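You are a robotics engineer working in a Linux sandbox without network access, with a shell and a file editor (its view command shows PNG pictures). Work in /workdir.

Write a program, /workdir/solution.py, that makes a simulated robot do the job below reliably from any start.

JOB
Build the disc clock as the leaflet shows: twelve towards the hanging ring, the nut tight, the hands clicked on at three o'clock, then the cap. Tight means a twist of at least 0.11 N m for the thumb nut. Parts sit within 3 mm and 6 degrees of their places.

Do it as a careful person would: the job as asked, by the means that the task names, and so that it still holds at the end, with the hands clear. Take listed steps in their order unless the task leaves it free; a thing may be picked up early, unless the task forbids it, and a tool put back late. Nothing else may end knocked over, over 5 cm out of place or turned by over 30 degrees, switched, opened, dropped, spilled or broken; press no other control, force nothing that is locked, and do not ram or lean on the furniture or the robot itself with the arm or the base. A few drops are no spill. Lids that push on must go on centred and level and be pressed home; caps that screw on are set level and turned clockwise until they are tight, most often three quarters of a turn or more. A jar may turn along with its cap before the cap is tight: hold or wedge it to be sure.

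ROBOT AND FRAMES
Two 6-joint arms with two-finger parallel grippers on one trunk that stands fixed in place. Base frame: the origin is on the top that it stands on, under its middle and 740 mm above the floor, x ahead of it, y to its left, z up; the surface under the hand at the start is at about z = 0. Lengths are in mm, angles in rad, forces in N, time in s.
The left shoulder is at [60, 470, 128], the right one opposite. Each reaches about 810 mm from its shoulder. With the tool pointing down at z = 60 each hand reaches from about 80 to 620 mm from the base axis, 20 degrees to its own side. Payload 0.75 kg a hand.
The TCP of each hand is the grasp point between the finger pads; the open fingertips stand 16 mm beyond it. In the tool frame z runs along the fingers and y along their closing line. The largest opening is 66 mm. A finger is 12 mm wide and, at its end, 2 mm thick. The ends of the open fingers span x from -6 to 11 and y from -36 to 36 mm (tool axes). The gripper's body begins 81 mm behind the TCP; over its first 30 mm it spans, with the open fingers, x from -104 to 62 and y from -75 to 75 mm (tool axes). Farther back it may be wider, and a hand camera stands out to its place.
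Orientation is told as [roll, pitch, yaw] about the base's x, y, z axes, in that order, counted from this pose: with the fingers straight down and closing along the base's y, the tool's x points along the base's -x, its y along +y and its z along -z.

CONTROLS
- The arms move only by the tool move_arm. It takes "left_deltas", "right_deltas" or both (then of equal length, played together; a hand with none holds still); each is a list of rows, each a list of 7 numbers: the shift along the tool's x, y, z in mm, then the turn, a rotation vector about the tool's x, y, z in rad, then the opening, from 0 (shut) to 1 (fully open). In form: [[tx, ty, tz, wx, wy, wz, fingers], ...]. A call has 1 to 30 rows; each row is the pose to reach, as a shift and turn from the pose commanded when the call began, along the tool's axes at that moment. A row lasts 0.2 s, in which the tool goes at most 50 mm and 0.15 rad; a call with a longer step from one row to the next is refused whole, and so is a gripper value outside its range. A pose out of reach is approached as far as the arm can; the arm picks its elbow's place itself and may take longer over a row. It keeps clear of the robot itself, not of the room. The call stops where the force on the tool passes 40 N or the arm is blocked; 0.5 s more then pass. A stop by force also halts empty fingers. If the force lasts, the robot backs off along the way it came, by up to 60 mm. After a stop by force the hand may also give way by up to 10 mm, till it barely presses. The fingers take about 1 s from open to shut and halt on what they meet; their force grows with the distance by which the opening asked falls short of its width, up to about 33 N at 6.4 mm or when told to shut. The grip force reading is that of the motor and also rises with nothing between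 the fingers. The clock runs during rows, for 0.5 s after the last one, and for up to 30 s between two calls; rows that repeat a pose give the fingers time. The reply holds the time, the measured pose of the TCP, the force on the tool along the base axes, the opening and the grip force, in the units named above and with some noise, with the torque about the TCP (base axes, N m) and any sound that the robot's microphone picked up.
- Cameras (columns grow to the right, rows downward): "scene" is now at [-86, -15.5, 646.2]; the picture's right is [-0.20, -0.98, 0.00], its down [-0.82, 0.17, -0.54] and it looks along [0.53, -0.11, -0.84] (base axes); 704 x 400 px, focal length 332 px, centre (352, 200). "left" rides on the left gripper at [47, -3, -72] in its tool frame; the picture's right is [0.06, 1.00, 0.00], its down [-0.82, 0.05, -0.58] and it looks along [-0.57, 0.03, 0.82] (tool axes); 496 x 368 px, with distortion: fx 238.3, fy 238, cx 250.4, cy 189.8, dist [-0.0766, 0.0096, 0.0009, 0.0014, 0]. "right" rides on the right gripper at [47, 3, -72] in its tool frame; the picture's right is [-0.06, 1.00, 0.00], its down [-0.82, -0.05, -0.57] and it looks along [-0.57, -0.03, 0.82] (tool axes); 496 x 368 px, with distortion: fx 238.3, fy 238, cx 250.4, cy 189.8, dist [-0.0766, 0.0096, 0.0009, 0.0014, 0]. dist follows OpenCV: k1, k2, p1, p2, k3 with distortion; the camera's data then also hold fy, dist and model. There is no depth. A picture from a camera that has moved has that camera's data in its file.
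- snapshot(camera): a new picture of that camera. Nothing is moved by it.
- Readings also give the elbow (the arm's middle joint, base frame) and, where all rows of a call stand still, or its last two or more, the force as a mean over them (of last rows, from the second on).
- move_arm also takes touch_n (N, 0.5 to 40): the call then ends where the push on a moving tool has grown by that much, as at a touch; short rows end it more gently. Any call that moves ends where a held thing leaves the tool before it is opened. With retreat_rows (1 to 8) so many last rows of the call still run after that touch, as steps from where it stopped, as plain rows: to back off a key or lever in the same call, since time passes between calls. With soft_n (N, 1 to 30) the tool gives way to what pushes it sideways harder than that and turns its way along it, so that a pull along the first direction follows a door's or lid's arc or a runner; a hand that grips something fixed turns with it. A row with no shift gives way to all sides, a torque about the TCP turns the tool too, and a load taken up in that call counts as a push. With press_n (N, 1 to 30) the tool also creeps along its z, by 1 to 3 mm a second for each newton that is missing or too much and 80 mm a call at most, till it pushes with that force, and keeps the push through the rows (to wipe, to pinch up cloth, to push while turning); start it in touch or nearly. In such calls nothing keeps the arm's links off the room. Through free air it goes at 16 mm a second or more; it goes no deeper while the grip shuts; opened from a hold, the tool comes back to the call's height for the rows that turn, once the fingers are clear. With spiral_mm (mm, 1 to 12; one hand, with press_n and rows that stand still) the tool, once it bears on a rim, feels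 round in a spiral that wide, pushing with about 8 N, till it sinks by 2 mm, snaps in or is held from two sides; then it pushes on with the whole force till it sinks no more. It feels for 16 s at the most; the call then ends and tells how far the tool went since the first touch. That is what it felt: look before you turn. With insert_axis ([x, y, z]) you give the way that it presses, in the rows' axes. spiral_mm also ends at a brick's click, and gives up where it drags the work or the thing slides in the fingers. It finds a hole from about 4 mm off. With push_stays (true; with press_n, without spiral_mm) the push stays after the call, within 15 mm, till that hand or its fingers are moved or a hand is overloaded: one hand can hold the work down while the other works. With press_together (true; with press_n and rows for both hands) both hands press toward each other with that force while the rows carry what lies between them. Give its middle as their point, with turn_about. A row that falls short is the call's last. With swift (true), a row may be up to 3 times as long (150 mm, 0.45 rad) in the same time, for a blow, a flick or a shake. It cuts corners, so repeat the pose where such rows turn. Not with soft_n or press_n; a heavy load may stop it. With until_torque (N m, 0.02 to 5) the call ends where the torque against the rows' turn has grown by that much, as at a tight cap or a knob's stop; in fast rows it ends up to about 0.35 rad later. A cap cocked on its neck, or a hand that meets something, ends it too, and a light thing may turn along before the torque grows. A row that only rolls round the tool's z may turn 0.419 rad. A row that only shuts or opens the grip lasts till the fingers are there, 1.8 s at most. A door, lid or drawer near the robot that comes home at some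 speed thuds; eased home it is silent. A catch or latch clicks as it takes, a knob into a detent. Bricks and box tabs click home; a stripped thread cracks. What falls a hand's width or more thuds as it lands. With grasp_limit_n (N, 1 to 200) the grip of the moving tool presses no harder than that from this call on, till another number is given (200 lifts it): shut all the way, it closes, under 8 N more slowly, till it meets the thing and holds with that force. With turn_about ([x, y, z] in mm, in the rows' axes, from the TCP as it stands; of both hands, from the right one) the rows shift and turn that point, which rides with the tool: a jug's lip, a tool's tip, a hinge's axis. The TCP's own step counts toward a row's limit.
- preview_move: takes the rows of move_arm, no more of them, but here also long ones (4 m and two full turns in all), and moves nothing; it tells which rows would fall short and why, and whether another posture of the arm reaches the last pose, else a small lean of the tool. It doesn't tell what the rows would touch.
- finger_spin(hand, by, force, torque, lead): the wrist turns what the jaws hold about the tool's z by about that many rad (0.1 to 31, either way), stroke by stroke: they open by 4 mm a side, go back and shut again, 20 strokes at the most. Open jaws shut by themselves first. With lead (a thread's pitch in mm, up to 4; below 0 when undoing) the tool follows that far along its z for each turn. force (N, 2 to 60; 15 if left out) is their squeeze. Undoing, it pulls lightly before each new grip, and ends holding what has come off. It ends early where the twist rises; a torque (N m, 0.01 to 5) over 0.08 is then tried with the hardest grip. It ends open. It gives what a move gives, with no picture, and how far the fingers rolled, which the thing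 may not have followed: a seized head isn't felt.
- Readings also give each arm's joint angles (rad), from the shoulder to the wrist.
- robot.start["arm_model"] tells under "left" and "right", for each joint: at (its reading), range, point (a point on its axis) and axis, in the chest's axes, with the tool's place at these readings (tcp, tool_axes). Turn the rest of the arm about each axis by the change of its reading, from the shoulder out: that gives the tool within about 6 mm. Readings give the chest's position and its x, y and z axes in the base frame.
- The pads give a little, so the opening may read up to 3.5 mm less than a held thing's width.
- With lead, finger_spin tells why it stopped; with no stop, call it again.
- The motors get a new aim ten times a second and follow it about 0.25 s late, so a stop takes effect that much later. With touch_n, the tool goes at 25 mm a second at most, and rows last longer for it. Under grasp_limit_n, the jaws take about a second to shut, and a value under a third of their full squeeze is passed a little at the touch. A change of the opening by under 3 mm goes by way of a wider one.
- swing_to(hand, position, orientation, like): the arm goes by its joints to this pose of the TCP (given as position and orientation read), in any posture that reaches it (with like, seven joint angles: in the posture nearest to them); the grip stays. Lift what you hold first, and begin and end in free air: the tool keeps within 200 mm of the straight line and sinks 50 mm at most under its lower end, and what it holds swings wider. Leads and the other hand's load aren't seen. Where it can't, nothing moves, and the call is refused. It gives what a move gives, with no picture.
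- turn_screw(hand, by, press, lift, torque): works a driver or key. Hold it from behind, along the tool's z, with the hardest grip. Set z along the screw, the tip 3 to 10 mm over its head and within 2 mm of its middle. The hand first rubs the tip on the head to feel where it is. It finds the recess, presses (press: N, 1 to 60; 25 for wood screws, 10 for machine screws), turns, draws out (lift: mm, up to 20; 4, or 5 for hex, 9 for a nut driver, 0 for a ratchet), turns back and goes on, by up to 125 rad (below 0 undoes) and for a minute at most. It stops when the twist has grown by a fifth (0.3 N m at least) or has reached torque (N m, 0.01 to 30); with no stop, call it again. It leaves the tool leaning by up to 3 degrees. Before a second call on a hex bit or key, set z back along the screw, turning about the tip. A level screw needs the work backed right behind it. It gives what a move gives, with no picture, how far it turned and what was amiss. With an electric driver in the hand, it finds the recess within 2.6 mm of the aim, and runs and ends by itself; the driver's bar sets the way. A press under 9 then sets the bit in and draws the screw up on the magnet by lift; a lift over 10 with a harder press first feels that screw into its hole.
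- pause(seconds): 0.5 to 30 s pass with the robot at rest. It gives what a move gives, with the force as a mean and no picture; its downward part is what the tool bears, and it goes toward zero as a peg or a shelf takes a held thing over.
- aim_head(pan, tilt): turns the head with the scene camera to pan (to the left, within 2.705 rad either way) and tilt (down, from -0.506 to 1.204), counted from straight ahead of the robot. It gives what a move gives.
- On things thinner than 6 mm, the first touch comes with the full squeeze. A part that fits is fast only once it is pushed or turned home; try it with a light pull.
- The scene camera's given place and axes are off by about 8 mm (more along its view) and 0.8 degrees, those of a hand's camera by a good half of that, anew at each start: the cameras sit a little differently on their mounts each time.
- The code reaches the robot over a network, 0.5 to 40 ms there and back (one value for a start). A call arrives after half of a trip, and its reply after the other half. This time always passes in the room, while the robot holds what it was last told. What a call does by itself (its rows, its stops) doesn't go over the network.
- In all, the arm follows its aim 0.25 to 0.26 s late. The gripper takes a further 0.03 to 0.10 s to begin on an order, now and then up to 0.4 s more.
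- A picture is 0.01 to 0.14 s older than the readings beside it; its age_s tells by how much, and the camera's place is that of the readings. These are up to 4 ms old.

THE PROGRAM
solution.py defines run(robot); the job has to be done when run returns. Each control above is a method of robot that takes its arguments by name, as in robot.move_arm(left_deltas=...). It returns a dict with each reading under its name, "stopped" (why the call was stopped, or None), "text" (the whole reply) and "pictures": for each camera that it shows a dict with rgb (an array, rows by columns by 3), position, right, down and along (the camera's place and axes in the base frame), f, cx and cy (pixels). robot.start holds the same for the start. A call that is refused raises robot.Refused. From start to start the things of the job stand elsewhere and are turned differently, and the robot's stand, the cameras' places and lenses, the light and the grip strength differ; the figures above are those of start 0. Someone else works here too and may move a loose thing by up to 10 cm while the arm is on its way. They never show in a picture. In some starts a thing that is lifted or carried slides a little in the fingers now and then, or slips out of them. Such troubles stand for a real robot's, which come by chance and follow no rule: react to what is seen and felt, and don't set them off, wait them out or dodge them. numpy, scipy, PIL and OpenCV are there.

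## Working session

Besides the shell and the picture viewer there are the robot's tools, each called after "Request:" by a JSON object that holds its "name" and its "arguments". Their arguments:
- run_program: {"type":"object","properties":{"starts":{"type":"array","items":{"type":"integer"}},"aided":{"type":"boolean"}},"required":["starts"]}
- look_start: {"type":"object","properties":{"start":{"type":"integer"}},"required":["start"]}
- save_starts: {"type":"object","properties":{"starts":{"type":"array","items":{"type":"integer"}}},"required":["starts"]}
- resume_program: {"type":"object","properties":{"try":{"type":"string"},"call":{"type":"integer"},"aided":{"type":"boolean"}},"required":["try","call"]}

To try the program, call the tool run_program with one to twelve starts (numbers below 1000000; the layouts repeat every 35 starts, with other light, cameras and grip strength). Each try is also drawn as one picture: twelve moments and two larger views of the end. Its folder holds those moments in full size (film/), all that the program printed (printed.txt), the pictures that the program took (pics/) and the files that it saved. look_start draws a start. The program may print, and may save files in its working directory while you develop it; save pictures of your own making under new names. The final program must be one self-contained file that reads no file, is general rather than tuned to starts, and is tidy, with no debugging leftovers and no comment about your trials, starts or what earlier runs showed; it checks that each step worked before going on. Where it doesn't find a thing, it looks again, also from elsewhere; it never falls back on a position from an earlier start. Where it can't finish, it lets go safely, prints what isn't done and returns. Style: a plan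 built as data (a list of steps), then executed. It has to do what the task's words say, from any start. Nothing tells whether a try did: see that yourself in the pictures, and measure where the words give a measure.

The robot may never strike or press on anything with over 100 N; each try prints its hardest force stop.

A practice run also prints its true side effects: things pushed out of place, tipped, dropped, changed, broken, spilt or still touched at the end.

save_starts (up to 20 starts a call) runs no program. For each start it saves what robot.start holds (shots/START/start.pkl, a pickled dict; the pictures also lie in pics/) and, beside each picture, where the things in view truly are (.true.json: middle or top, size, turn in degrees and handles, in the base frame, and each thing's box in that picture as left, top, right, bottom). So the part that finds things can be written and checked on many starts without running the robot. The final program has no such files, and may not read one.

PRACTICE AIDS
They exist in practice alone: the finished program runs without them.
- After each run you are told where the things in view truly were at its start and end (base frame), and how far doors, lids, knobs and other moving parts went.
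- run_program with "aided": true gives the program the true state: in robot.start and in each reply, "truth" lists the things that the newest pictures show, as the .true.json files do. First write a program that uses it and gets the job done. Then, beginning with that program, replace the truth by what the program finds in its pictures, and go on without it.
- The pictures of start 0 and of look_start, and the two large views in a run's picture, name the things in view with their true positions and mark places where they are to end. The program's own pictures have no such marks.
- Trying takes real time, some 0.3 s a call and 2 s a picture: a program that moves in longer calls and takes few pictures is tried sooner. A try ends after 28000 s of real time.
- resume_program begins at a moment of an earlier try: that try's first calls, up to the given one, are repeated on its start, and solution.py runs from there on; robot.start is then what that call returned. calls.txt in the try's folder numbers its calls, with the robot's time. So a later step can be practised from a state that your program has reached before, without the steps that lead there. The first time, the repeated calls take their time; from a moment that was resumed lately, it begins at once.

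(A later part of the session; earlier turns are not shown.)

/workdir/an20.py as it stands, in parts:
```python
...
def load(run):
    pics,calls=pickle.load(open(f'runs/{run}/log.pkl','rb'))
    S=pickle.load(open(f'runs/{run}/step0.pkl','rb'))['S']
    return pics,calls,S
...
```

Request:
{"name": "run_program", "arguments": {"starts": [140,143,145,148,150,153,156,161,165,167,172,173], "aided": true}}

```text
start 140: the program ran to its end; ended at 1147 s after 612 calls; force stops 0; side effects: none; picture: runs/047_start140/film.png
truly, at the start (base frame, mm): clock plaque middle [211.0, -20.0, 10.0], turned -5.0 degrees; rubber spacer middle [219.0, -431.0, 5.0], turned -90.0 degrees; painted dial middle [150.0, 224.0, 35.0], turned -39.0 degrees; brass washer middle [273.0, -310.0, 18.0], turned -90.0 degrees; clock movement middle [364.0, -285.0, 31.0], turned -158.0 degrees; thumb nut middle [163.0, -303.0, 14.0], turned 6.0 degrees; hour hand middle [138.0, -244.0, 21.0], turned -90.0 degrees; minute hand middle [147.0, -175.0, 21.0], turned -90.0 degrees; centre cap middle [277.0, -234.0, 15.0], turned -91.0 degrees; clock leaflet middle [431.0, -10.0, 133.0], turned -91.0 degrees; clock parts board middle [198.0, -235.0, 12.0], turned -90.0 degrees; dial rest middle [150.0, 224.0, 18.0], turned -64.0 degrees
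truly, at the end (base frame, mm): clock plaque middle [175.0, -36.0, 10.0], turned -17.0 degrees; painted dial middle [172.0, -44.0, 42.0], turned -16.0 degrees; brass washer middle [172.0, -45.0, 39.0], turned -34.0 degrees; clock movement middle [172.0, -45.0, 43.0], turned -17.0 degrees; thumb nut middle [172.0, -45.0, 44.0], turned 137.0 degrees; hour hand middle [186.0, -49.0, 55.0], turned -16.0 degrees; minute hand middle [179.0, -22.0, 64.0], turned -17.0 degrees; centre cap middle [172.0, -45.0, 75.0], turned -152.0 degrees; clock parts board middle [196.0, -244.0, 12.0], turned -90.0 degrees; dial rest middle [151.0, 223.0, 18.0], turned -64.0 degrees; clock leaflet middle [431.0, -10.0, 133.0], turned -91.0 degrees
let fall minute hand @505 u0.14 to [155.0, -164.0, 11.0] t8
OK 0@0 1@4 2@12 3@12 4@23 5@23 6@83 7@135 8@182 9@189 10@241 11@293 12@348 13@449 14@451 15@487 16@577 17@611 end@612 [] snaps 4 pops 0
['38:the movement does not sit straight in the fingers', '245:the nut is no longer where it was seen', '505:test drop', '524:the minute hand does not show in the fingers'] real 1737 cpu 58

start 143: the program ran to its end; ended at 941 s after 467 calls; force stops 0; side effects: none; picture: runs/047_start143/film.png
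truly, at the start (base frame, mm): clock plaque middle [234.0, 45.0, 10.0], turned -167.0 degrees; rubber spacer middle [80.0, -297.0, 5.0], turned 105.0 degrees; painted dial middle [139.0, 279.0, 35.0], turned -35.0 degrees; brass washer middle [273.0, -260.0, 18.0], turned -90.0 degrees; clock movement middle [297.0, -176.0, 40.0], turned -7.0 degrees; thumb nut middle [177.0, -269.0, 14.0], turned 29.0 degrees; hour hand middle [138.0, -194.0, 21.0], turned -90.0 degrees; minute hand middle [147.0, -125.0, 21.0], turned -90.0 degrees; centre cap middle [216.0, -174.0, 15.0], turned -120.0 degrees; clock leaflet middle [438.0, 40.0, 133.0], turned -90.0 degrees; clock parts board middle [198.0, -185.0, 12.0], turned -90.0 degrees; dial rest middle [139.0, 279.0, 18.0], turned -60.0 degrees
truly, at the end (base frame, mm): clock plaque middle [207.0, 19.0, 10.0], turned 175.0 degrees; rubber spacer middle [207.0, 27.0, 34.0], turned 97.0 degrees; painted dial middle [208.0, 27.0, 42.0], turned 174.0 degrees; brass washer middle [208.0, 28.0, 39.0], turned -18.0 degrees; clock movement middle [208.0, 28.0, 43.0], turned -95.0 degrees; thumb nut middle [208.0, 28.0, 44.0], turned 142.0 degrees; hour hand middle [193.0, 29.0, 55.0], turned 175.0 degrees; minute hand middle [232.0, -7.0, 42.0], turned 100.0 degrees; centre cap middle [217.0, -174.0, 15.0], turned -120.0 degrees; clock parts board middle [199.0, -185.0, 12.0], turned -90.0 degrees; clock leaflet middle [438.0, 40.0, 133.0], turned -90.0 degrees; dial rest middle [139.0, 280.0, 18.0], turned -60.0 degrees
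let fall minute hand @437 u0.91 to [232.0, -7.0, 42.0] t180
FAIL Trouble('there is no way for the right hand to [209.   6.  72.]') 0@0 1@4 2@12 3@12 4@23 5@23 6@74 7@122 8@164 9@191 10@242 11@279 12@281 13@378 14@380 15@419 467
['437:test drop', '443:there is no way for the right hand to [209.   6.  72.]', '449:there is no way for the right hand to [209.   6.  72.]', '455:there is no way for the right hand to [209.   6.  72.]', '461:there is no way for the right hand to [209.   6.  72.]', '467:there is no way for the right hand to [209.   6.  72.]'] real 1558 cpu 110

start 145: the program ran to its end; ended at 995 s after 539 calls; force stops 0; side effects: none; picture: runs/047_start145/film.png
truly, at the start (base frame, mm): clock plaque middle [205.0, 35.0, 10.0], turned 104.0 degrees; rubber spacer middle [318.0, -207.0, 9.0], turned -130.0 degrees; painted dial middle [198.0, 274.0, 35.0], turned -44.0 degrees; brass washer middle [273.0, -260.0, 18.0], turned -90.0 degrees; clock movement middle [405.0, -303.0, 31.0], turned 79.0 degrees; thumb nut middle [200.0, -275.0, 14.0], turned -48.0 degrees; hour hand middle [138.0, -194.0, 21.0], turned -90.0 degrees; minute hand middle [147.0, -125.0, 21.0], turned -90.0 degrees; centre cap middle [276.0, -161.0, 15.0], turned 104.0 degrees; clock leaflet middle [435.0, 105.0, 133.0], turned -90.0 degrees; clock parts board middle [198.0, -185.0, 12.0], turned -90.0 degrees; dial rest middle [198.0, 274.0, 18.0], turned -69.0 degrees
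truly, at the end (base frame, mm): clock plaque middle [183.0, 32.0, 10.0], turned 93.0 degrees; rubber spacer middle [192.0, 33.0, 34.0], turned -105.0 degrees; painted dial middle [192.0, 33.0, 42.0], turned 94.0 degrees; brass washer middle [192.0, 32.0, 39.0], turned -31.0 degrees; clock movement middle [192.0, 32.0, 43.0], turned -177.0 degrees; thumb nut middle [192.0, 32.0, 44.0], turned 17.0 degrees; hour hand middle [192.0, 46.0, 55.0], turned 93.0 degrees; minute hand middle [169.0, 31.0, 64.0], turned 93.0 degrees; centre cap middle [192.0, 32.0, 75.0], turned -179.0 degrees; dial rest middle [198.0, 275.0, 18.0], turned -69.0 degrees; clock parts board middle [198.0, -185.0, 12.0], turned -90.0 degrees; clock leaflet middle [435.0, 105.0, 133.0], turned -90.0 degrees; brush box middle [270.0, -723.0, 10.0], turned 1.0 degrees
let fall hour hand @402 u0.57 to [163.0, -67.0, 6.0] t90
OK 0@0 1@4 2@11 3@11 4@21 5@21 6@59 7@130 8@177 9@184 10@239 11@283 12@285 13@381 14@383 15@471 16@504 17@538 end@539 [] snaps 4 pops 0
['73:the spacer does not sit straight in the fingers', '402:test drop', '424:the right arm was stopped (stopped in row 1 (right hand): the held thing left the tool; the commanded pose is now the measured one)'] real 1517 cpu 50

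start 148: the program ran to its end; ended at 850 s after 476 calls; force stops 0; side effects: none; picture: runs/047_start148/film.png
truly, at the start (base frame, mm): clock plaque middle [181.0, 34.0, 10.0], turned -84.0 degrees; rubber spacer middle [367.0, -266.0, 5.0], turned 79.0 degrees; painted dial middle [139.0, 235.0, 35.0], turned -38.0 degrees; brass washer middle [273.0, -260.0, 18.0], turned -90.0 degrees; clock movement middle [281.0, -113.0, 40.0], turned -108.0 degrees; thumb nut middle [188.0, -267.0, 14.0], turned 28.0 degrees; hour hand middle [138.0, -194.0, 21.0], turned -90.0 degrees; minute hand middle [147.0, -125.0, 21.0], turned -90.0 degrees; centre cap middle [203.0, -161.0, 15.0], turned -122.0 degrees; clock leaflet middle [438.0, 40.0, 133.0], turned -90.0 degrees; clock parts board middle [198.0, -185.0, 12.0], turned -90.0 degrees; dial rest middle [139.0, 235.0, 18.0], turned -63.0 degrees
truly, at the end (base frame, mm): clock plaque middle [167.0, 9.0, 10.0], turned -92.0 degrees; rubber spacer middle [158.0, 10.0, 34.0], turned -167.0 degrees; painted dial middle [158.0, 10.0, 42.0], turned -91.0 degrees; brass washer middle [157.0, 9.0, 39.0], turned -21.0 degrees; clock movement middle [158.0, 10.0, 43.0], turned -93.0 degrees; thumb nut middle [158.0, 10.0, 44.0], turned 159.0 degrees; hour hand middle [157.0, -5.0, 55.0], turned -92.0 degrees; minute hand middle [181.0, 9.0, 64.0], turned -93.0 degrees; centre cap middle [158.0, 10.0, 75.0], turned -79.0 degrees; clock parts board middle [198.0, -185.0, 12.0], turned -90.0 degrees; dial rest middle [139.0, 236.0, 18.0], turned -63.0 degrees; clock leaflet middle [438.0, 40.0, 133.0], turned -90.0 degrees; brush box middle [270.0, -723.0, 10.0], turned 1.0 degrees
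let fall minute hand @401 u0.96 to [194.0, -24.0, 40.0] t8
OK 0@0 1@4 2@12 3@12 4@23 5@23 6@68 7@113 8@156 9@158 10@207 11@247 12@249 13@344 14@346 15@383 16@439 17@475 end@476 [] snaps 4 pops 0
['401:test drop'] real 1323 cpu 48

start 150: the program ran to its end; ended at 1579 s after 749 calls; force stops 0; side effects: none; picture: runs/047_start150/film.png
truly, at the start (base frame, mm): clock plaque middle [183.0, 46.0, 10.0], turned -85.0 degrees; rubber spacer middle [290.0, -143.0, 14.0], turned 19.0 degrees; painted dial middle [194.0, 238.0, 35.0], turned -50.0 degrees; brass washer middle [270.0, -264.0, 18.0], turned -97.0 degrees; clock movement middle [131.0, -265.0, 40.0], turned -77.0 degrees; thumb nut middle [201.0, -244.0, 14.0], turned -132.0 degrees; hour hand middle [144.0, -182.0, 21.0], turned -97.0 degrees; minute hand middle [161.0, -114.0, 21.0], turned -97.0 degrees; centre cap middle [238.0, -202.0, 15.0], turned -120.0 degrees; clock leaflet middle [443.0, 39.0, 133.0], turned -91.0 degrees; clock parts board middle [205.0, -180.0, 12.0], turned -97.0 degrees; dial rest middle [194.0, 238.0, 18.0], turned -75.0 degrees
truly, at the end (base frame, mm): clock plaque middle [166.0, 30.0, 10.0], turned -94.0 degrees; rubber spacer middle [157.0, 30.0, 34.0], turned -89.0 degrees; painted dial middle [156.0, 30.0, 42.0], turned -94.0 degrees; brass washer middle [157.0, 30.0, 39.0], turned -12.0 degrees; clock movement middle [157.0, 31.0, 43.0], turned -4.0 degrees; thumb nut middle [157.0, 31.0, 44.0], turned -30.0 degrees; hour hand middle [156.0, 16.0, 55.0], turned -94.0 degrees; minute hand middle [181.0, 29.0, 64.0], turned -94.0 degrees; centre cap middle [157.0, 31.0, 75.0], turned -114.0 degrees; dial rest middle [193.0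, 237.0, 18.0], turned -75.0 degrees; clock parts board middle [187.0, -173.0, 12.0], turned -102.0 degrees; clock leaflet middle [443.0, 39.0, 133.0], turned -91.0 degrees; brush box middle [270.0, -723.0, 10.0], turned 1.0 degrees
let fall minute hand @410 u0.72 to [218.0, -109.0, 13.0] t180
OK 0@0 1@4 2@12 3@12 4@23 5@23 6@63 7@110 8@155 9@157 10@204 11@258 12@260 13@355 14@357 15@392 16@713 17@748 end@749 [] snaps 6 pops 2
['410:test drop', '521:the right arm was stopped (row 30 (row 30: joint 6 at its end (1 is at the shoulder); short by 8.0 mm and 0.0 rad))', '578:the right arm was stopped (stopped in row 9 (right hand): the held thing left the tool; the commanded pose is now the measured one)', '653:the minute hand does not show in the fingers'] real 2395 cpu 211

start 153: the program ran to its end; ended at 1013 s after 508 calls; force stops 0; side effects: ck plaque is still touched; picture: runs/047_start153/film.png
truly, at the start (base frame, mm): clock plaque middle [208.0, 36.0, 10.0], turned -77.0 degrees; rubber spacer middle [226.0, -359.0, 5.0], turned -6.0 degrees; painted dial middle [187.0, 228.0, 35.0], turned -66.0 degrees; brass washer middle [273.0, -260.0, 18.0], turned -90.0 degrees; clock movement middle [43.0, -160.0, 31.0], turned 150.0 degrees; thumb nut middle [156.0, -269.0, 14.0], turned -76.0 degrees; hour hand middle [138.0, -194.0, 21.0], turned -90.0 degrees; minute hand middle [147.0, -125.0, 21.0], turned -90.0 degrees; centre cap middle [232.0, -187.0, 15.0], turned -132.0 degrees; clock leaflet middle [430.0, 88.0, 133.0], turned -87.0 degrees; clock parts board middle [198.0, -185.0, 12.0], turned -90.0 degrees; dial rest middle [187.0, 228.0, 18.0], turned -91.0 degrees
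truly, at the end (base frame, mm): clock plaque middle [188.0, 9.0, 10.0], turned -89.0 degrees; rubber spacer middle [180.0, 9.0, 34.0], turned 38.0 degrees; painted dial middle [179.0, 9.0, 42.0], turned -88.0 degrees; brass washer middle [179.0, 8.0, 39.0], turned -32.0 degrees; clock movement middle [179.0, 8.0, 43.0], turned 91.0 degrees; thumb nut middle [179.0, 8.0, 44.0], turned 47.0 degrees; hour hand middle [180.0, -6.0, 55.0], turned -89.0 degrees; minute hand middle [167.0, -77.0, 2.0], turned -95.0 degrees; centre cap middle [232.0, -189.0, 15.0], turned -131.0 degrees; clock parts board middle [198.0, -187.0, 12.0], turned -89.0 degrees; dial rest middle [187.0, 228.0, 18.0], turned -91.0 degrees; clock leaflet middle [430.0, 88.0, 133.0], turned -87.0 degrees
let fall minute hand @411 u0.38 to [167.0, -71.0, 2.0] t7
FAIL Trouble('the fingers did not get hold of the minute hand') 0@0 1@4 2@12 3@12 4@23 5@23 6@75 7@123 8@167 9@169 10@217 11@259 12@261 13@354 14@356 15@394 508
['411:test drop', '428:the fingers did not get hold of the minute hand', '447:the fingers did not get hold of the minute hand', '466:the fingers did not get hold of the minute hand', '487:the fingers did not get hold of the minute hand', '508:the fingers did not get hold of the minute hand'] real 1636 cpu 108

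start 156: the program ran to its end; ended at 1233 s after 662 calls; force stops 0; side effects: none; picture: runs/047_start156/film.png
truly, at the start (base frame, mm): clock plaque middle [182.0, 39.0, 10.0], turned 178.0 degrees; rubber spacer middle [258.0, -169.0, 14.0], turned -147.0 degrees; painted dial middle [139.0, 251.0, 35.0], turned -56.0 degrees; brass washer middle [273.0, -260.0, 18.0], turned -90.0 degrees; clock movement middle [110.0, -307.0, 37.0], turned -54.0 degrees; thumb nut middle [182.0, -278.0, 14.0], turned 41.0 degrees; hour hand middle [138.0, -194.0, 21.0], turned -90.0 degrees; minute hand middle [147.0, -125.0, 21.0], turned -90.0 degrees; clock leaflet middle [439.0, 120.0, 133.0], turned -87.0 degrees; clock parts board middle [198.0, -185.0, 12.0], turned -90.0 degrees; dial rest middle [139.0, 251.0, 18.0], turned -81.0 degrees
truly, at the end (base frame, mm): clock plaque middle [167.0, 5.0, 10.0], turned 160.0 degrees; painted dial middle [171.0, 13.0, 43.0], turned 159.0 degrees; brass washer middle [171.0, 13.0, 40.0], turned -42.0 degrees; clock movement middle [170.0, 13.0, 43.0], turned 160.0 degrees; thumb nut middle [170.0, 13.0, 45.0], turned 146.0 degrees; hour hand middle [157.0, 18.0, 55.0], turned 159.0 degrees; minute hand middle [162.0, -9.0, 64.0], turned 159.0 degrees; centre cap middle [170.0, 13.0, 75.0], turned -59.0 degrees; clock parts board middle [198.0, -188.0, 12.0], turned -90.0 degrees; dial rest middle [139.0, 252.0, 18.0], turned -81.0 degrees; clock leaflet middle [439.0, 120.0, 133.0], turned -87.0 degrees; brush box middle [270.0, -723.0, 10.0], turned 1.0 degrees
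let fall hour hand @482 u0.92 to [161.0, -16.0, 50.0] t11
OK 0@0 1@4 2@12 3@12 4@23 5@23 6@95 7@159 8@206 9@208 10@256 11@300 12@302 13@390 14@464 15@585 16@617 17@661 end@662 [] snaps 6 pops 2
['36:the movement does not sit straight in the fingers', '110:the right arm was stopped (stopped in row 17 (right hand): the held thing left the tool; the commanded pose is now the measured one)', '482:test drop', '508:the hour hand does not show in the fingers'] real 1800 cpu 67

start 161: the program ran to its end; ended at 1087 s after 548 calls; force stops 0; side effects: none; picture: runs/047_start161/film.png
truly, at the start (base frame, mm): clock plaque middle [206.0, 93.0, 10.0], turned 101.0 degrees; rubber spacer middle [337.0, -169.0, 5.0], turned 132.0 degrees; painted dial middle [163.0, 302.0, 35.0], turned -55.0 degrees; brass washer middle [273.0, -210.0, 18.0], turned -90.0 degrees; clock movement middle [255.0, -121.0, 40.0], turned 39.0 degrees; thumb nut middle [177.0, -235.0, 14.0], turned -64.0 degrees; hour hand middle [138.0, -144.0, 21.0], turned -90.0 degrees; minute hand middle [147.0, -75.0, 21.0], turned -90.0 degrees; centre cap middle [174.0, -178.0, 15.0], turned -121.0 degrees; clock leaflet middle [438.0, 90.0, 133.0], turned -90.0 degrees; clock parts board middle [198.0, -135.0, 12.0], turned -90.0 degrees; dial rest middle [163.0, 302.0, 18.0], turned -80.0 degrees
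truly, at the end (base frame, mm): clock plaque middle [183.0, 56.0, 10.0], turned 91.0 degrees; rubber spacer middle [193.0, 56.0, 34.0], turned 140.0 degrees; painted dial middle [193.0, 57.0, 42.0], turned 92.0 degrees; brass washer middle [193.0, 57.0, 39.0], turned -100.0 degrees; clock movement middle [192.0, 57.0, 43.0], turned 1.0 degrees; thumb nut middle [192.0, 57.0, 44.0], turned 107.0 degrees; hour hand middle [192.0, 71.0, 55.0], turned 91.0 degrees; minute hand middle [199.0, 25.0, 40.0], turned -114.0 degrees; centre cap middle [174.0, -182.0, 15.0], turned -120.0 degrees; clock parts board middle [197.0, -139.0, 12.0], turned -89.0 degrees; dial rest middle [163.0, 302.0, 18.0], turned -80.0 degrees; clock leaflet middle [438.0, 90.0, 133.0], turned -90.0 degrees
let fall minute hand @459 u0.84 to [191.0, 10.0, 40.0] t8
FAIL Trouble('the fingers did not get hold of the minute hand') 0@0 1@4 2@12 3@20 4@30 5@30 6@70 7@144 8@189 9@196 10@247 11@300 12@302 13@400 14@402 15@441 548
['84:the spacer does not sit straight in the fingers', '459:test drop', '474:the fingers did not get hold of the minute hand', '491:the fingers did not get hold of the minute hand', '510:the fingers did not get hold of the minute hand', '529:the fingers did not get hold of the minute hand', '548:the fingers did not get hold of the minute hand'] real 1670 cpu 96

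start 165: the program ran to its end; ended at 1098 s after 538 calls; force stops 0; side effects: none; picture: runs/047_start165/film.png
truly, at the start (base frame, mm): clock plaque middle [187.0, 46.0, 10.0], turned 175.0 degrees; rubber spacer middle [163.0, -301.0, 10.0], turned -16.0 degrees; painted dial middle [133.0, 255.0, 35.0], turned -44.0 degrees; brass washer middle [273.0, -260.0, 18.0], turned -90.0 degrees; clock movement middle [235.0, -109.0, 40.0], turned -27.0 degrees; thumb nut middle [216.0, -284.0, 14.0], turned -55.0 degrees; hour hand middle [138.0, -194.0, 21.0], turned -90.0 degrees; minute hand middle [147.0, -125.0, 21.0], turned -90.0 degrees; centre cap middle [213.0, -220.0, 15.0], turned 119.0 degrees; clock leaflet middle [435.0, 7.0, 133.0], turned -90.0 degrees; clock parts board middle [198.0, -185.0, 12.0], turned -90.0 degrees; dial rest middle [133.0, 255.0, 18.0], turned -69.0 degrees
truly, at the end (base frame, mm): clock plaque middle [181.0, 36.0, 10.0], turned 163.0 degrees; rubber spacer middle [184.0, 45.0, 34.0], turned -73.0 degrees; painted dial middle [184.0, 45.0, 42.0], turned 161.0 degrees; brass washer middle [183.0, 45.0, 39.0], turned -10.0 degrees; clock movement middle [184.0, 45.0, 43.0], turned 73.0 degrees; thumb nut middle [184.0, 45.0, 44.0], turned -24.0 degrees; hour hand middle [170.0, 49.0, 55.0], turned 163.0 degrees; minute hand middle [191.0, -7.0, 38.0], turned -136.0 degrees; centre cap middle [213.0, -220.0, 15.0], turned 119.0 degrees; clock parts board middle [198.0, -185.0, 12.0], turned -90.0 degrees; clock leaflet middle [435.0, 7.0, 133.0], turned -90.0 degrees; dial rest middle [133.0, 255.0, 18.0], turned -69.0 degrees
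let fall minute hand @449 u0.78 to [176.0, -24.0, 38.0] t14
FAIL Trouble('the fingers did not get hold of the minute hand') 0@0 1@4 2@12 3@12 4@23 5@23 6@70 7@138 8@184 9@191 10@239 11@282 12@284 13@377 14@379 15@421 538
['82:the spacer does not sit straight in the fingers', '449:test drop', '465:the fingers did not get hold of the minute hand', '484:the fingers did not get hold of the minute hand', '503:the fingers did not get hold of the minute hand', '520:the fingers did not get hold of the minute hand', '538:the fingers did not get hold of the minute hand'] real 1716 cpu 125

start 167: the program ran to its end; ended at 1158 s after 604 calls; force stops 0; side effects: none; picture: runs/047_start167/film.png
truly, at the start (base frame, mm): clock plaque middle [169.0, 19.0, 10.0], turned -98.0 degrees; rubber spacer middle [298.0, -253.0, 5.0], turned 97.0 degrees; painted dial middle [139.0, 205.0, 35.0], turned -69.0 degrees; brass washer middle [218.0, -314.0, 18.0], turned -93.0 degrees; clock movement middle [199.0, -140.0, 40.0], turned 80.0 degrees; thumb nut middle [168.0, -338.0, 14.0], turned -81.0 degrees; hour hand middle [86.0, -242.0, 21.0], turned -93.0 degrees; minute hand middle [98.0, -173.0, 21.0], turned -93.0 degrees; centre cap middle [145.0, -276.0, 15.0], turned 85.0 degrees; clock parts board middle [147.0, -235.0, 12.0], turned -93.0 degrees; clock leaflet middle [383.0, 25.0, 133.0], turned -92.0 degrees
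truly, at the end (base frame, mm): clock plaque middle [132.0, 3.0, 10.0], turned -114.0 degrees; rubber spacer middle [124.0, 6.0, 34.0], turned 162.0 degrees; painted dial middle [124.0, 6.0, 42.0], turned -113.0 degrees; brass washer middle [123.0, 7.0, 39.0], turned -45.0 degrees; clock movement middle [124.0, 7.0, 43.0], turned -24.0 degrees; thumb nut middle [124.0, 7.0, 44.0], turned 79.0 degrees; hour hand middle [118.0, -6.0, 55.0], turned -113.0 degrees; minute hand middle [145.0, -3.0, 64.0], turned -114.0 degrees; centre cap middle [124.0, 7.0, 75.0], turned 12.0 degrees; clock parts board middle [135.0, -229.0, 12.0], turned -94.0 degrees; dial rest middle [139.0, 205.0, 18.0], turned -94.0 degrees; clock leaflet middle [383.0, 25.0, 133.0], turned -92.0 degrees
let fall minute hand @431 u0.69 to [168.0, -113.0, 4.0] t180
OK 0@0 1@4 2@12 3@12 4@23 5@23 6@73 7@146 8@192 9@194 10@242 11@281 12@283 13@377 14@379 15@414 16@557 17@603 end@604 [] snaps 5 pops 1
['87:the spacer does not sit straight in the fingers', '431:test drop'] real 1785 cpu 83

start 172: the program ran to its end; ended at 985 s after 485 calls; force stops 0; side effects: ck minute is still touched; picture: runs/047_start172/film.png
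truly, at the start (base frame, mm): clock plaque middle [180.0, 21.0, 10.0], turned -88.0 degrees; rubber spacer middle [70.0, -130.0, 5.0], turned -97.0 degrees; painted dial middle [199.0, 282.0, 35.0], turned -91.0 degrees; brass washer middle [273.0, -260.0, 18.0], turned -90.0 degrees; clock movement middle [290.0, -138.0, 40.0], turned -177.0 degrees; thumb nut middle [228.0, -286.0, 14.0], turned -76.0 degrees; hour hand middle [138.0, -194.0, 21.0], turned -90.0 degrees; minute hand middle [147.0, -125.0, 21.0], turned -90.0 degrees; clock leaflet middle [444.0, 52.0, 133.0], turned -92.0 degrees; clock parts board middle [198.0, -185.0, 12.0], turned -90.0 degrees; dial rest middle [199.0, 282.0, 18.0], turned -116.0 degrees
truly, at the end (base frame, mm): clock plaque middle [206.0, -204.0, 33.0], turned -87.0 degrees; rubber spacer middle [198.0, -200.0, 57.0], turned -24.0 degrees; painted dial middle [198.0, -198.0, 66.0], turned -87.0 degrees; brass washer middle [198.0, -198.0, 62.0], turned -18.0 degrees; clock movement middle [198.0, -198.0, 66.0], turned 93.0 degrees; thumb nut middle [198.0, -198.0, 67.0], turned 138.0 degrees; hour hand middle [198.0, -206.0, 92.0], turned -94.0 degrees; minute hand middle [218.0, -229.0, 94.0], turned 65.0 degrees; centre cap middle [200.0, -227.0, 15.0], turned 131.0 degrees; clock parts board middle [204.0, -178.0, 12.0], turned -90.0 degrees; dial rest middle [198.0, 282.0, 18.0], turned -116.0 degrees; clock leaflet middle [444.0, 52.0, 133.0], turned -92.0 degrees
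let fall minute hand @404 u0.95 to [189.0, -15.0, 42.0] t180
FAIL Trouble('the right arm was stopped (row 16 (row 16: joint 4 at its end (1 is at the shoulder); short by 4.0 mm and 0.035 rad))') 0@0 1@4 2@12 3@12 4@23 5@23 6@66 7@109 8@153 9@155 10@202 11@242 12@244 13@332 14@334 15@387 485
['404:test drop', '421:the fingers did not get hold of the minute hand', '439:the fingers did not get hold of the minute hand', '459:the fingers did not get hold of the minute hand', '483:the right arm was stopped (row 5 (row 5: joint 6 at its end (1 is at the shoulder); short by 4.0 mm and 0.07 rad))', '485:the right arm was stopped (row 16 (row 16: joint 4 at its end (1 is at the shoulder); short by 4.0 mm and 0.035 rad))'] real 1660 cpu 95

start 173: the program ran to its end; ended at 1379 s after 560 calls; force stops 0; side effects: none; picture: runs/047_start173/film.png
truly, at the start (base frame, mm): clock plaque middle [212.0, 63.0, 10.0], turned -91.0 degrees; rubber spacer middle [172.0, -356.0, 5.0], turned 86.0 degrees; painted dial middle [189.0, 274.0, 35.0], turned -56.0 degrees; brass washer middle [285.0, -232.0, 18.0], turned -85.0 degrees; clock movement middle [295.0, -86.0, 40.0], turned -179.0 degrees; thumb nut middle [188.0, -209.0, 14.0], turned -171.0 degrees; hour hand middle [145.0, -178.0, 21.0], turned -85.0 degrees; minute hand middle [148.0, -108.0, 21.0], turned -85.0 degrees; centre cap middle [178.0, -168.0, 15.0], turned 120.0 degrees; clock leaflet middle [444.0, 35.0, 133.0], turned -88.0 degrees; clock parts board middle [204.0, -164.0, 12.0], turned -85.0 degrees; dial rest middle [189.0, 274.0, 18.0], turned -81.0 degrees
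truly, at the end (base frame, mm): clock plaque middle [194.0, 40.0, 10.0], turned -112.0 degrees; rubber spacer middle [185.0, 43.0, 35.0], turned 119.0 degrees; painted dial middle [185.0, 42.0, 44.0], turned -113.0 degrees; brass washer middle [186.0, 44.0, 40.0], turned -37.0 degrees; clock movement middle [186.0, 43.0, 44.0], turned 158.0 degrees; thumb nut middle [186.0, 43.0, 45.0], turned -15.0 degrees; hour hand middle [180.0, 31.0, 56.0], turned -114.0 degrees; minute hand middle [206.0, 4.0, 43.0], turned 82.0 degrees; centre cap middle [178.0, -168.0, 15.0], turned 120.0 degrees; clock parts board middle [204.0, -164.0, 12.0], turned -85.0 degrees; dial rest middle [189.0, 274.0, 18.0], turned -81.0 degrees; clock leaflet middle [444.0, 35.0, 133.0], turned -88.0 degrees
let fall minute hand @422 u0.78 to [201.0, -5.0, 42.0] t180
FAIL Trouble('there is no way for the right hand to [179.  22.  74.]') 0@0 1@4 2@12 3@12 4@23 5@23 6@65 7@111 8@156 9@158 10@209 11@250 12@252 13@363 14@365 15@405 560
['422:test drop', '459:the fingers did not get hold of the minute hand', '487:there is no way for the right hand to [172.  13.  72.]', '533:the fingers did not get hold of the minute hand', '552:the fingers did not get hold of the minute hand', '560:there is no way for the right hand to [179.  22.  74.]'] real 2148 cpu 300
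```

```bash
cd /workdir; f() { echo "--- $1"; grep -E "study_fallen|tip_over >|TROUBLE|come_down|grip 0|!!|lay_down|pick_up|locate|check_hold [^>]" runs/047_start$1/log.txt | awk -v a=$2 -v b=$3 '$1>=a && $1<=b' | sed -E 's/ +/ /g; s/minute hand//; s/the //g' | cut -c1-130; }; f 172 404 490; f 153 411 470; f 161 459 495; f 165 449 490
```

```text
--- 172
 404 TROUBLE test drop
 410 study_fallen [164.4 -14.6 42.4] y4 t7 <[213.4 -12.9 38. ] y-175 t180>
 412 locate  [163.8 -14.7 39.4] y4.1 t8.3 <[213.4 -12.9 38. ] y-175 t180> probe 1.00
 412 pick_up > 
 414 locate  [163.6 -14.5 39. ] y4.2 t7.4 <[213.4 -12.9 38. ] y-175 t180> probe 0.95
 420 come_down err [ 7.9 -3.1 -3.1] tip [175. -17.6 38. ] F6.0 T-0.05 w30.1
 421 grip 0 tip [177.7 -19. 38.2] F3.5 T-0.02 w4.0
 421 TROUBLE fingers did not get hold of 
 430 study_fallen [161.4 -21.7 42.5] y2 t178 <[209.5 -21.7 38. ] y-177 t180>
 430 tip_over > 
 433 !! heard: pop
 438 come_down err [-5. 2.6 17.6] tip [156.3 -16.1 58. ] F9.6 T-0.01 w27.3
 439 grip 0 tip [ 2.7 -29.5 58.5] F10.1 T0.01 w0.0
 439 TROUBLE fingers did not get hold of 
 448 study_fallen [161.6 -21.3 42.7] y2 t178 <[210.5 -20.7 39. ] y-177 t180>
 448 tip_over > 
 456 !! heard: snap
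 458 come_down err [0.8 1.4 3.2] tip [162.5 -22.5 44. ] F0.2 T-0.06 w27.0
 459 grip 0 tip [160.9 -21.9 44.4] F0.1 T-0.07 w0.0
 459 TROUBLE fingers did not get hold of 
 468 study_fallen [160.4 -11.3 42.6] y-2 t178 <[210.5 -14.4 38. ] y179 t180>
 468 tip_over > 
 477 come_down err [-0.2 -0.5 -1. ] tip [ 6.7 -27.4 41.1] F-0.7 T0.00 w27.0
 478 grip 0 tip [ 5.6 -26.2 41. ] F0.3 T0.02 w13.9
 479 lay_down > 
 482 !! heard: pop
 483 !! right hand out of reach, approached as far as arm can: row 5 (row 5: joint 6 at its end (1 is at shoulder); short by 4.0 m
 483 TROUBLE right arm was stopped (row 5 (row 5: joint 6 at its end (1 is at shoulder); short by 4.0 mm and 0.07 rad))
 483 lay_down > 
 484 !! heard: snap
 485 !! right hand out of reach, approached as far as arm can: row 16 (row 16: joint 4 at its end (1 is at shoulder); short by 4.0
 485 !! heard: pop
 485 TROUBLE right arm was stopped (row 16 (row 16: joint 4 at its end (1 is at shoulder); short by 4.0 mm and 0.035 rad))
--- 153
 411 TROUBLE test drop
 417 study_fallen [147. -73.1 3.7] y3 t8 <[142.5 -72.3 -6. ] y3 t7>
 419 locate  [145.6 -72.5 1. ] y3.4 t7.8 <[142.5 -72.3 -6. ] y3 t7> probe 1.00
 419 pick_up > 
 421 locate  [145.7 -72.7 1. ] y3.6 t6.8 <[142.5 -72.3 -6. ] y3 t7> probe 0.90
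 427 come_down err [-0.8 3.2 17.4] tip [148. -70.1 20.5] F3.2 T0.01 w30.1
 428 grip 0 tip [149. -70.2 20.4] F0.6 T0.05 w0.0
 428 TROUBLE fingers did not get hold of 
 436 study_fallen [147.1 -73.2 3.8] y3 t7 <[142.5 -72.3 -6. ] y3 t7>
 438 locate  [145.6 -72.7 1. ] y3.4 t7.7 <[142.5 -72.3 -6. ] y3 t7> probe 0.98
 438 pick_up > 
 440 locate  [145. -72.6 1. ] y3.8 t9.4 <[142.5 -72.3 -6. ] y3 t7> probe 0.97
 446 come_down err [-2.5 3.7 17.6] tip [140.2 -67.7 21.5] F9.5 T-0.02 w29.0
 447 grip 0 tip [143.5 -66.5 20.1] F2.4 T0.04 w0.0
 447 TROUBLE fingers did not get hold of 
 455 study_fallen [146. -72.8 3.9] y4 t6 <[142.5 -73.3 -6. ] y3 t7>
 457 locate  [144.5 -72.5 1. ] y3.5 t7.4 <[142.5 -73.3 -6. ] y3 t7> probe 0.96
 457 pick_up > 
 459 locate  [144.7 -72.3 0.6] y3.4 t6.6 <[142.5 -73.3 -6. ] y3 t7> probe 0.96
 465 come_down err [ 0.1 2.5 16. ] tip [147.9 -68.3 18.7] F6.2 T0.02 w29.7
 466 grip 0 tip [148.1 -66.3 19.7] F3.8 T-0.02 w0.0
 466 TROUBLE fingers did not get hold of 
--- 161
 459 TROUBLE test drop
 465 study_fallen [176. 22.1 43. ] y-25 t7 <[168.8 20.4 32. ] y-25 t8>
 467 locate  [175.9 22.8 39.3] y-25.1 t7.7 <[168.8 20.4 32. ] y-25 t8> probe 1.00
 467 pick_up > 
 469 locate  [175.9 22.8 39.5] y-25.1 t7.7 <[168.8 20.4 32. ] y-25 t8> probe 0.96
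 473 come_down err [ 1.3 -0.4 9.5] tip [-17.1 -20.8 51.9] F0.2 T0.03 w29.8
 474 grip 0 tip [-16.7 -20.8 51.9] F-0.1 T0.00 w0.0
 474 TROUBLE fingers did not get hold of 
 482 study_fallen [176. 22.6 42.9] y-25 t8 <[168.8 20.4 32. ] y-25 t8>
 484 locate  [175.9 22.9 39.3] y-25.3 t7.6 <[168.8 20.4 32. ] y-25 t8> probe 1.00
 484 pick_up > 
 486 locate  [176. 22.6 39.6] y-25.1 t7.3 <[168.8 20.4 32. ] y-25 t8> probe 1.00
 489 !! heard: pop
 490 come_down err [ 1.6 0.9 10. ] tip [-11.3 -22.3 51.7] F-0.7 T0.02 w29.8
 491 grip 0 tip [-10.9 -21.3 52.9] F-0.6 T0.03 w0.0
 491 TROUBLE fingers did not get hold of 
--- 165
 449 TROUBLE test drop
 455 study_fallen [153.7 -5.8 42.6] y-45 t10 <[159. -6.4 27. ] y-46 t14>
 457 locate  [154.1 -5.2 38.9] y-45.8 t9.4 <[159. -6.4 27. ] y-46 t14> probe 0.99
 457 pick_up > 
 459 locate  [153.7 -5.4 39.6] y-44.9 t10.8 <[159. -6.4 27. ] y-46 t14> probe 0.94
 464 come_down err [0.7 0.3 7.4] tip [152.5 -3.3 50.1] F0.5 T0.05 w29.9
 465 grip 0 tip [153.1 -3.4 50.1] F0.2 T0.00 w0.0
 465 TROUBLE fingers did not get hold of 
 473 study_fallen [153.5 -5.6 42.7] y-45 t10 <[159.3 -6.1 27. ] y-47 t14>
 475 locate  [153.7 -4.9 39.1] y-46.5 t9.1 <[159.3 -6.1 27. ] y-47 t14> probe 0.98
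 475 pick_up > 
 478 locate  [153.8 -5.4 38.9] y-45.1 t12.6 <[159.3 -6.1 27. ] y-47 t14> probe 0.87
 483 come_down err [1.9 0.4 6.9] tip [157.3 -8.1 47.7] F2.7 T0.02 w29.5
 484 grip 0 tip [155.3 -7.6 48.1] F1.5 T-0.02 w0.0
 484 TROUBLE fingers did not get hold of 
```

```bash
cd /workdir && cat pv.py | head -30; python3 pv.py 047_start172:408,410,414+047_start153:417,421+047_start161:465,469+047_start165:455,459+047_start143:441,443+047_start173:426 0.95 - 1 4 2>&1 | tail -3
```

```text
"""pv.py run n[,n..] [scale] [x0,y0,x1,y1] [gamma] [cols]: logged pictures with their fits"""
import sys,pickle,numpy as np,cv2
from dbg import *
def main(items,sc=2,box=None,gamma=1,cols=2,dots=True):
    ims=[];cache={}
    for run,n in items:
        if run not in cache: cache[run]=pickle.load(open(f'/workdir/runs/{run}/log.pkl','rb'))[0]
        p=[p for p in cache[run] if p.n==n][-1]
        im=show(p,None,sc,None,gamma,mask=False)
        if dots:
            for (f,fr,q),c in zip(p.fits,[(0,255,0),(0,0,255),(255,255,0),(255,0,255)]*3):
                for a in f: cv2.circle(im,tuple(int(v) for v in (a+.5)*sc),1,c,-1)
        if box: im=im[int(box[1]*sc):int(box[3]*sc),int(box[0]*sc):int(box[2]*sc)]
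        ims.append(label(im,f'{run} #{n}'))
    tile(ims,cols)
if __name__=='__main__':
    a=sys.argv; items=[(x.split(':')[0],int(n)) for x in a[1].split('+') for n in x.split(':')[1].split(',')]
    main(items,float(a[2]) if len(a)>2 else 1.5,[int(v) for v in a[3].split(',')] if len(a)>3 and a[3]!='-' else None,float(a[4]) if len(a)>4 else 1,int(a[5]) if len(a)>5 else 2,len(a)<7)
```

View /workdir/tmp/a.png

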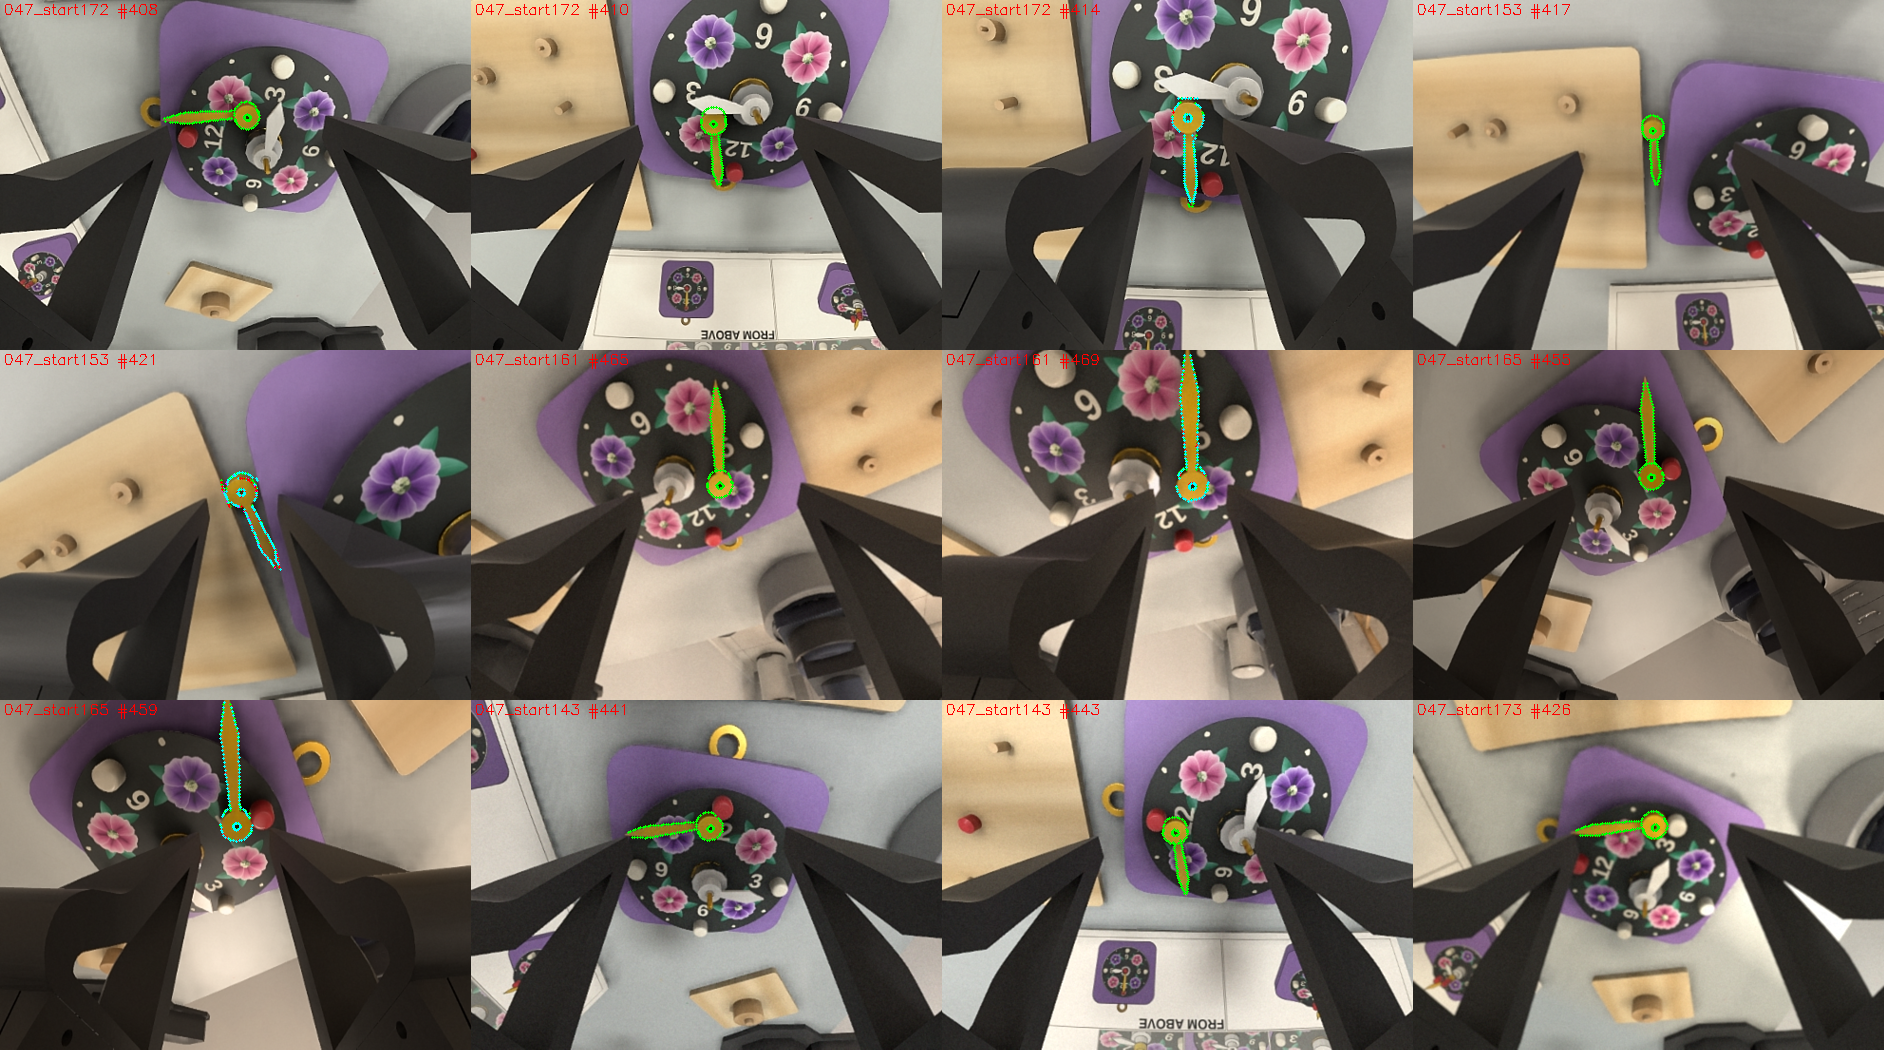

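```bash
cd /workdir && f() { echo "--- $1"; grep -E "study_fallen|TROUBLE|come_down|grip |!!|lay_down|check_hold" runs/047_start$1/log.txt | awk -v a=$2 -v b=$3 '$1>=a && $1<=b' | sed -E 's/ +/ /g; s/(minute|hour) hand//; s/the //g' | cut -c1-125; }; f 140 505 545; f 156 482 530; f 145 402 450; grep -E "study_fallen|TROUBLE|come_down" runs/047_start150/log.txt | awk '$1>=410 && $1<=690' | sed -E 's/ +/ /g; s/(minute|hour) hand//; s/the //g' | cut -c1-110
```

```text
--- 140
 505 TROUBLE test drop
 511 study_fallen [ 126.9 -156.7 12.5] y1 t7 <[ 130.5 -164. 3. ] y0 t8>
 521 come_down err [0.3 1.3 3.4] tip [ 129.2 -155.8 14.7] F2.2 T0.02 w30.1
 522 grip 0 tip [ 128.1 -156.2 15. ] F0.1 T-0.01 w13.0
 524 check_hold > was [ 3. 0. 22.] y-179.9 t0.3 truth-in-tool [-0.2 -5.9 28.5] <[ 128.3 -163.8 14. ] y-22 t9>
 524 TROUBLE  does not show in fingers
 524 lay_down > 
 532 come_down err [0.4 0.6 1.1] part [ -12.5 -236.7 10.6] F-0.8 T0.02 w13.0
 533 grip 24.0 tip [ 156.1 -273.8 16.8] F-0.9 T0.08 w23.9
 540 study_fallen [ 151.2 -273.9 12.9] y-16 t7 <[ 154.6 -279.8 3. ] y-17 t8>
--- 156
 482 TROUBLE test drop
 486 study_fallen None <[165.7 -2.3 42. ] y-109 t11>
 492 study_fallen [166.1 2.3 42.5] y-109 t13 <[165.7 -2.3 42. ] y-109 t11>
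 505 come_down err [-0.2 -1.6 -2.1] tip [ -0. -11.6 42.8] F-1.1 T-0.01 w29.6
 506 !! heard: pop
 506 grip 0 tip [ -1. -11.4 42.9] F-0.2 T0.03 w13.9
 508 check_hold > was [ 0.8 0. 16.8] y0.5 t0.5 truth-in-tool [ 6.6 -2. 14.9] <[165. -4.8 58. ] y-102 t5>
 508 TROUBLE  does not show in fingers
 508 lay_down > 
 516 come_down err [ 0.5 0.1 -0.4] part [ 63.1 -235.5 9.1] F-0.7 T0.02 w13.9
 517 grip 24.9 tip [ 231.5 -218.3 10. ] F-0.5 T0.04 w24.8
 524 study_fallen [ 225.4 -223.5 12.6] y-130 t15 <[ 228.1 -223.7 9. ] y-129 t0>
--- 145
 402 TROUBLE test drop
 408 study_fallen [187.1 -68.4 7.4] y177 t93 <[177.5 -67.5 -4. ] y178 t90>
 417 come_down err [ 0.8 -0.3 -0. ] tip [191. -68.8 9.4] F-0.1 T-0.01 w20.0
 418 grip 0 tip [191.1 -68.5 9.5] F0.1 T-0.04 w7.6
 419 lay_down > 
 424 !! stopped in row 1 (right hand): held thing left tool; commanded pose is now measured one
 424 TROUBLE right arm was stopped (stopped in row 1 (right hand): held thing left tool; commanded pose is now measured one)
 425 grip 11.0 tip [ 220.9 -181. 27.7] F0.0 T-0.05 w11.2
 433 study_fallen [ 215. -166.1 13. ] y118 t1 <[ 205.8 -166.8 9. ] y118 t0>
 444 come_down err [-2.3 1.5 -0.5] tip [ 211. -161.6 10.7] F-0.6 T0.01 w30.0
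 445 grip 0 tip [ 210.8 -161.4 10.9] F-0.1 T0.01 w13.6
 447 check_hold > was [ 5.5 0. 18. ] y-180.0 t0.2 truth-in-tool [ 1.3 8.9 18. ] <[ 207.4 -167. 25. ] y116 t0>
 447 check_hold [ 5.5 -0.1 18. ] y-178.4 t0.1 w13.6
 449 check_hold > was [ 5.5 -0.1 18. ] y-178.4 t0.1 truth-in-tool [ 6. 10.8 17.1] <[193.8 37.5 88. ] y93 t0>
 449 check_hold [ 5.6 -0.2 18. ] y-178.1 t0.3 w13.6
 410 TROUBLE test drop
 427 study_fallen [ 197.4 -104.9 12.9] y7 t178 <[ 242.4 -106.4 9. ] y-174 t180>
 436 come_down err [4. 1.7 0.2] tip [ 201.9 -105.7 11.2] F-1.1 T-0.06 w26.9
 446 come_down err [-1.1 0.2 -0.2] part [ 10.2 -166.7 19.7] F-0.6 T0.00 w13.7
 456 study_fallen [ 169.9 -128.2 16.5] y60 t89 <[ 157. -102.4 3. ] y-31 t90>
 464 come_down err [ 0.8 -2.1 -0.1] tip [ 172.3 -127.7 18.4] F-0.3 T-0.04 w20.2
 474 come_down err [-0.3 -0.1 1.1] part [ 14.3 -198. 16.2] F-0.7 T0.03 w7.3
 483 study_fallen [ 179.2 -162.8 16.5] y62 t89 <[ 164.6 -138.1 3. ] y-29 t90>
 490 come_down err [-1.1 -1.6 -0.3] tip [ 179.6 -161.8 18.2] F0.0 T0.00 w20.2
 500 come_down err [-2.8 4.1 5.8] part [ 5.2 -227.1 21. ] F-0.6 T0.01 w7.3
 509 study_fallen [ 160.2 -186.7 16.3] y58 t90 <[ 147.5 -160.7 3. ] y-33 t90>
 516 come_down err [0.3 0.4 0.2] tip [ 162.1 -183.8 18.4] F-1.3 T0.01 w20.4
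 521 TROUBLE right arm was stopped (row 30 (row 30: joint 6 at its end (1 is at shoulder); short by 8.0 mm and
 531 come_down err [1.3 1.2 3. ] part [ 14.3 -236.2 16.6] F-0.0 T-0.01 w7.3
 540 study_fallen [ 170.4 -194. 16.5] y-145 t90 <[ 159. -233.8 3. ] y122 t90>
 547 come_down err [-1.5 -1. -0.2] tip [ 171.3 -193.5 18.3] F-1.1 T-0.05 w19.9
 558 come_down err [-3.2 3.3 3.2] part [ -1.7 -236.2 18.3] F-0.8 T0.05 w7.3
 568 study_fallen [ 153.2 -192.9 16.4] y60 t89 <[ 140. -167.4 3. ] y-31 t90>
 575 come_down err [-0.2 -0.1 -1.1] tip [ 154.6 -190.4 17.2] F-0.5 T0.03 w19.9
 578 TROUBLE right arm was stopped (stopped in row 9 (right hand): held thing left tool; commanded pose is now
 584 study_fallen [ 155.4 -193.1 16.1] y59 t89 <[ 142. -168.4 3. ] y-31 t90>
 592 come_down err [-0.4 -0.2 0.1] tip [ 156.5 -190.6 18.2] F-0.7 T0.02 w20.2
 605 come_down err [0.8 0.1 0.9] part [ -11.7 -240.6 16. ] F-1.2 T0.02 w7.6
 614 study_fallen [ 154.1 -205.9 16.6] y61 t88 <[ 139.8 -180.8 3. ] y-30 t90>
 622 come_down err [-0.4 0.5 1.1] tip [ 155.2 -202.7 19.7] F-0.8 T0.00 w20.2
 633 come_down err [ 0.4 -0. 0.4] part [ -2.9 -237.8 14.7] F-0.8 T0.02 w7.3
 642 study_fallen [ 145. -188.4 12.4] y45 t7 <[ 139.7 -197.3 3. ] y45 t8>
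 650 come_down err [-0.1 1.1 4.7] tip [ 146.5 -185.5 15.7] F-0.2 T0.00 w29.4
 653 TROUBLE  does not show in fingers
 662 come_down err [-0.9 0.1 -0.2] part [ -18.9 -239.1 9.3] F-1.2 T-0.02 w12.9
 670 study_fallen [ 140.6 -199.7 12.5] y19 t7 <[ 134.7 -207.6 3. ] y18 t8>
 679 come_down err [-2.5 0.3 -0.1] tip [ 140.4 -198.4 10.6] F-0.9 T-0.01 w30.0
```

```bash
cd /workdir && cat > tj.py <<'EOF'
import pickle,glob,numpy as np
np.set_printoptions(precision=2,suppress=True)
J=[]
for r in sorted(glob.glob('runs/045_*')):
    C=pickle.load(open(r+'/log.pkl','rb'))[1]
    J+=[c[3][s+'_joint angles'] for c in C if c[1]=='move_arm' for s in ('left','right')]
J=np.array(J); print(J.min(0),J.max(0),np.percentile(J,99,axis=0),sep='\n')
EOF
python3 tj.py
```

```text
[ 0.17 -0.62  0.    0.76 -0.42  0.52 -2.77]
[1.84 0.78 0.   2.71 0.38 1.93 2.81]
[1.67 0.75 0.   2.56 0.07 1.59 2.35]
```

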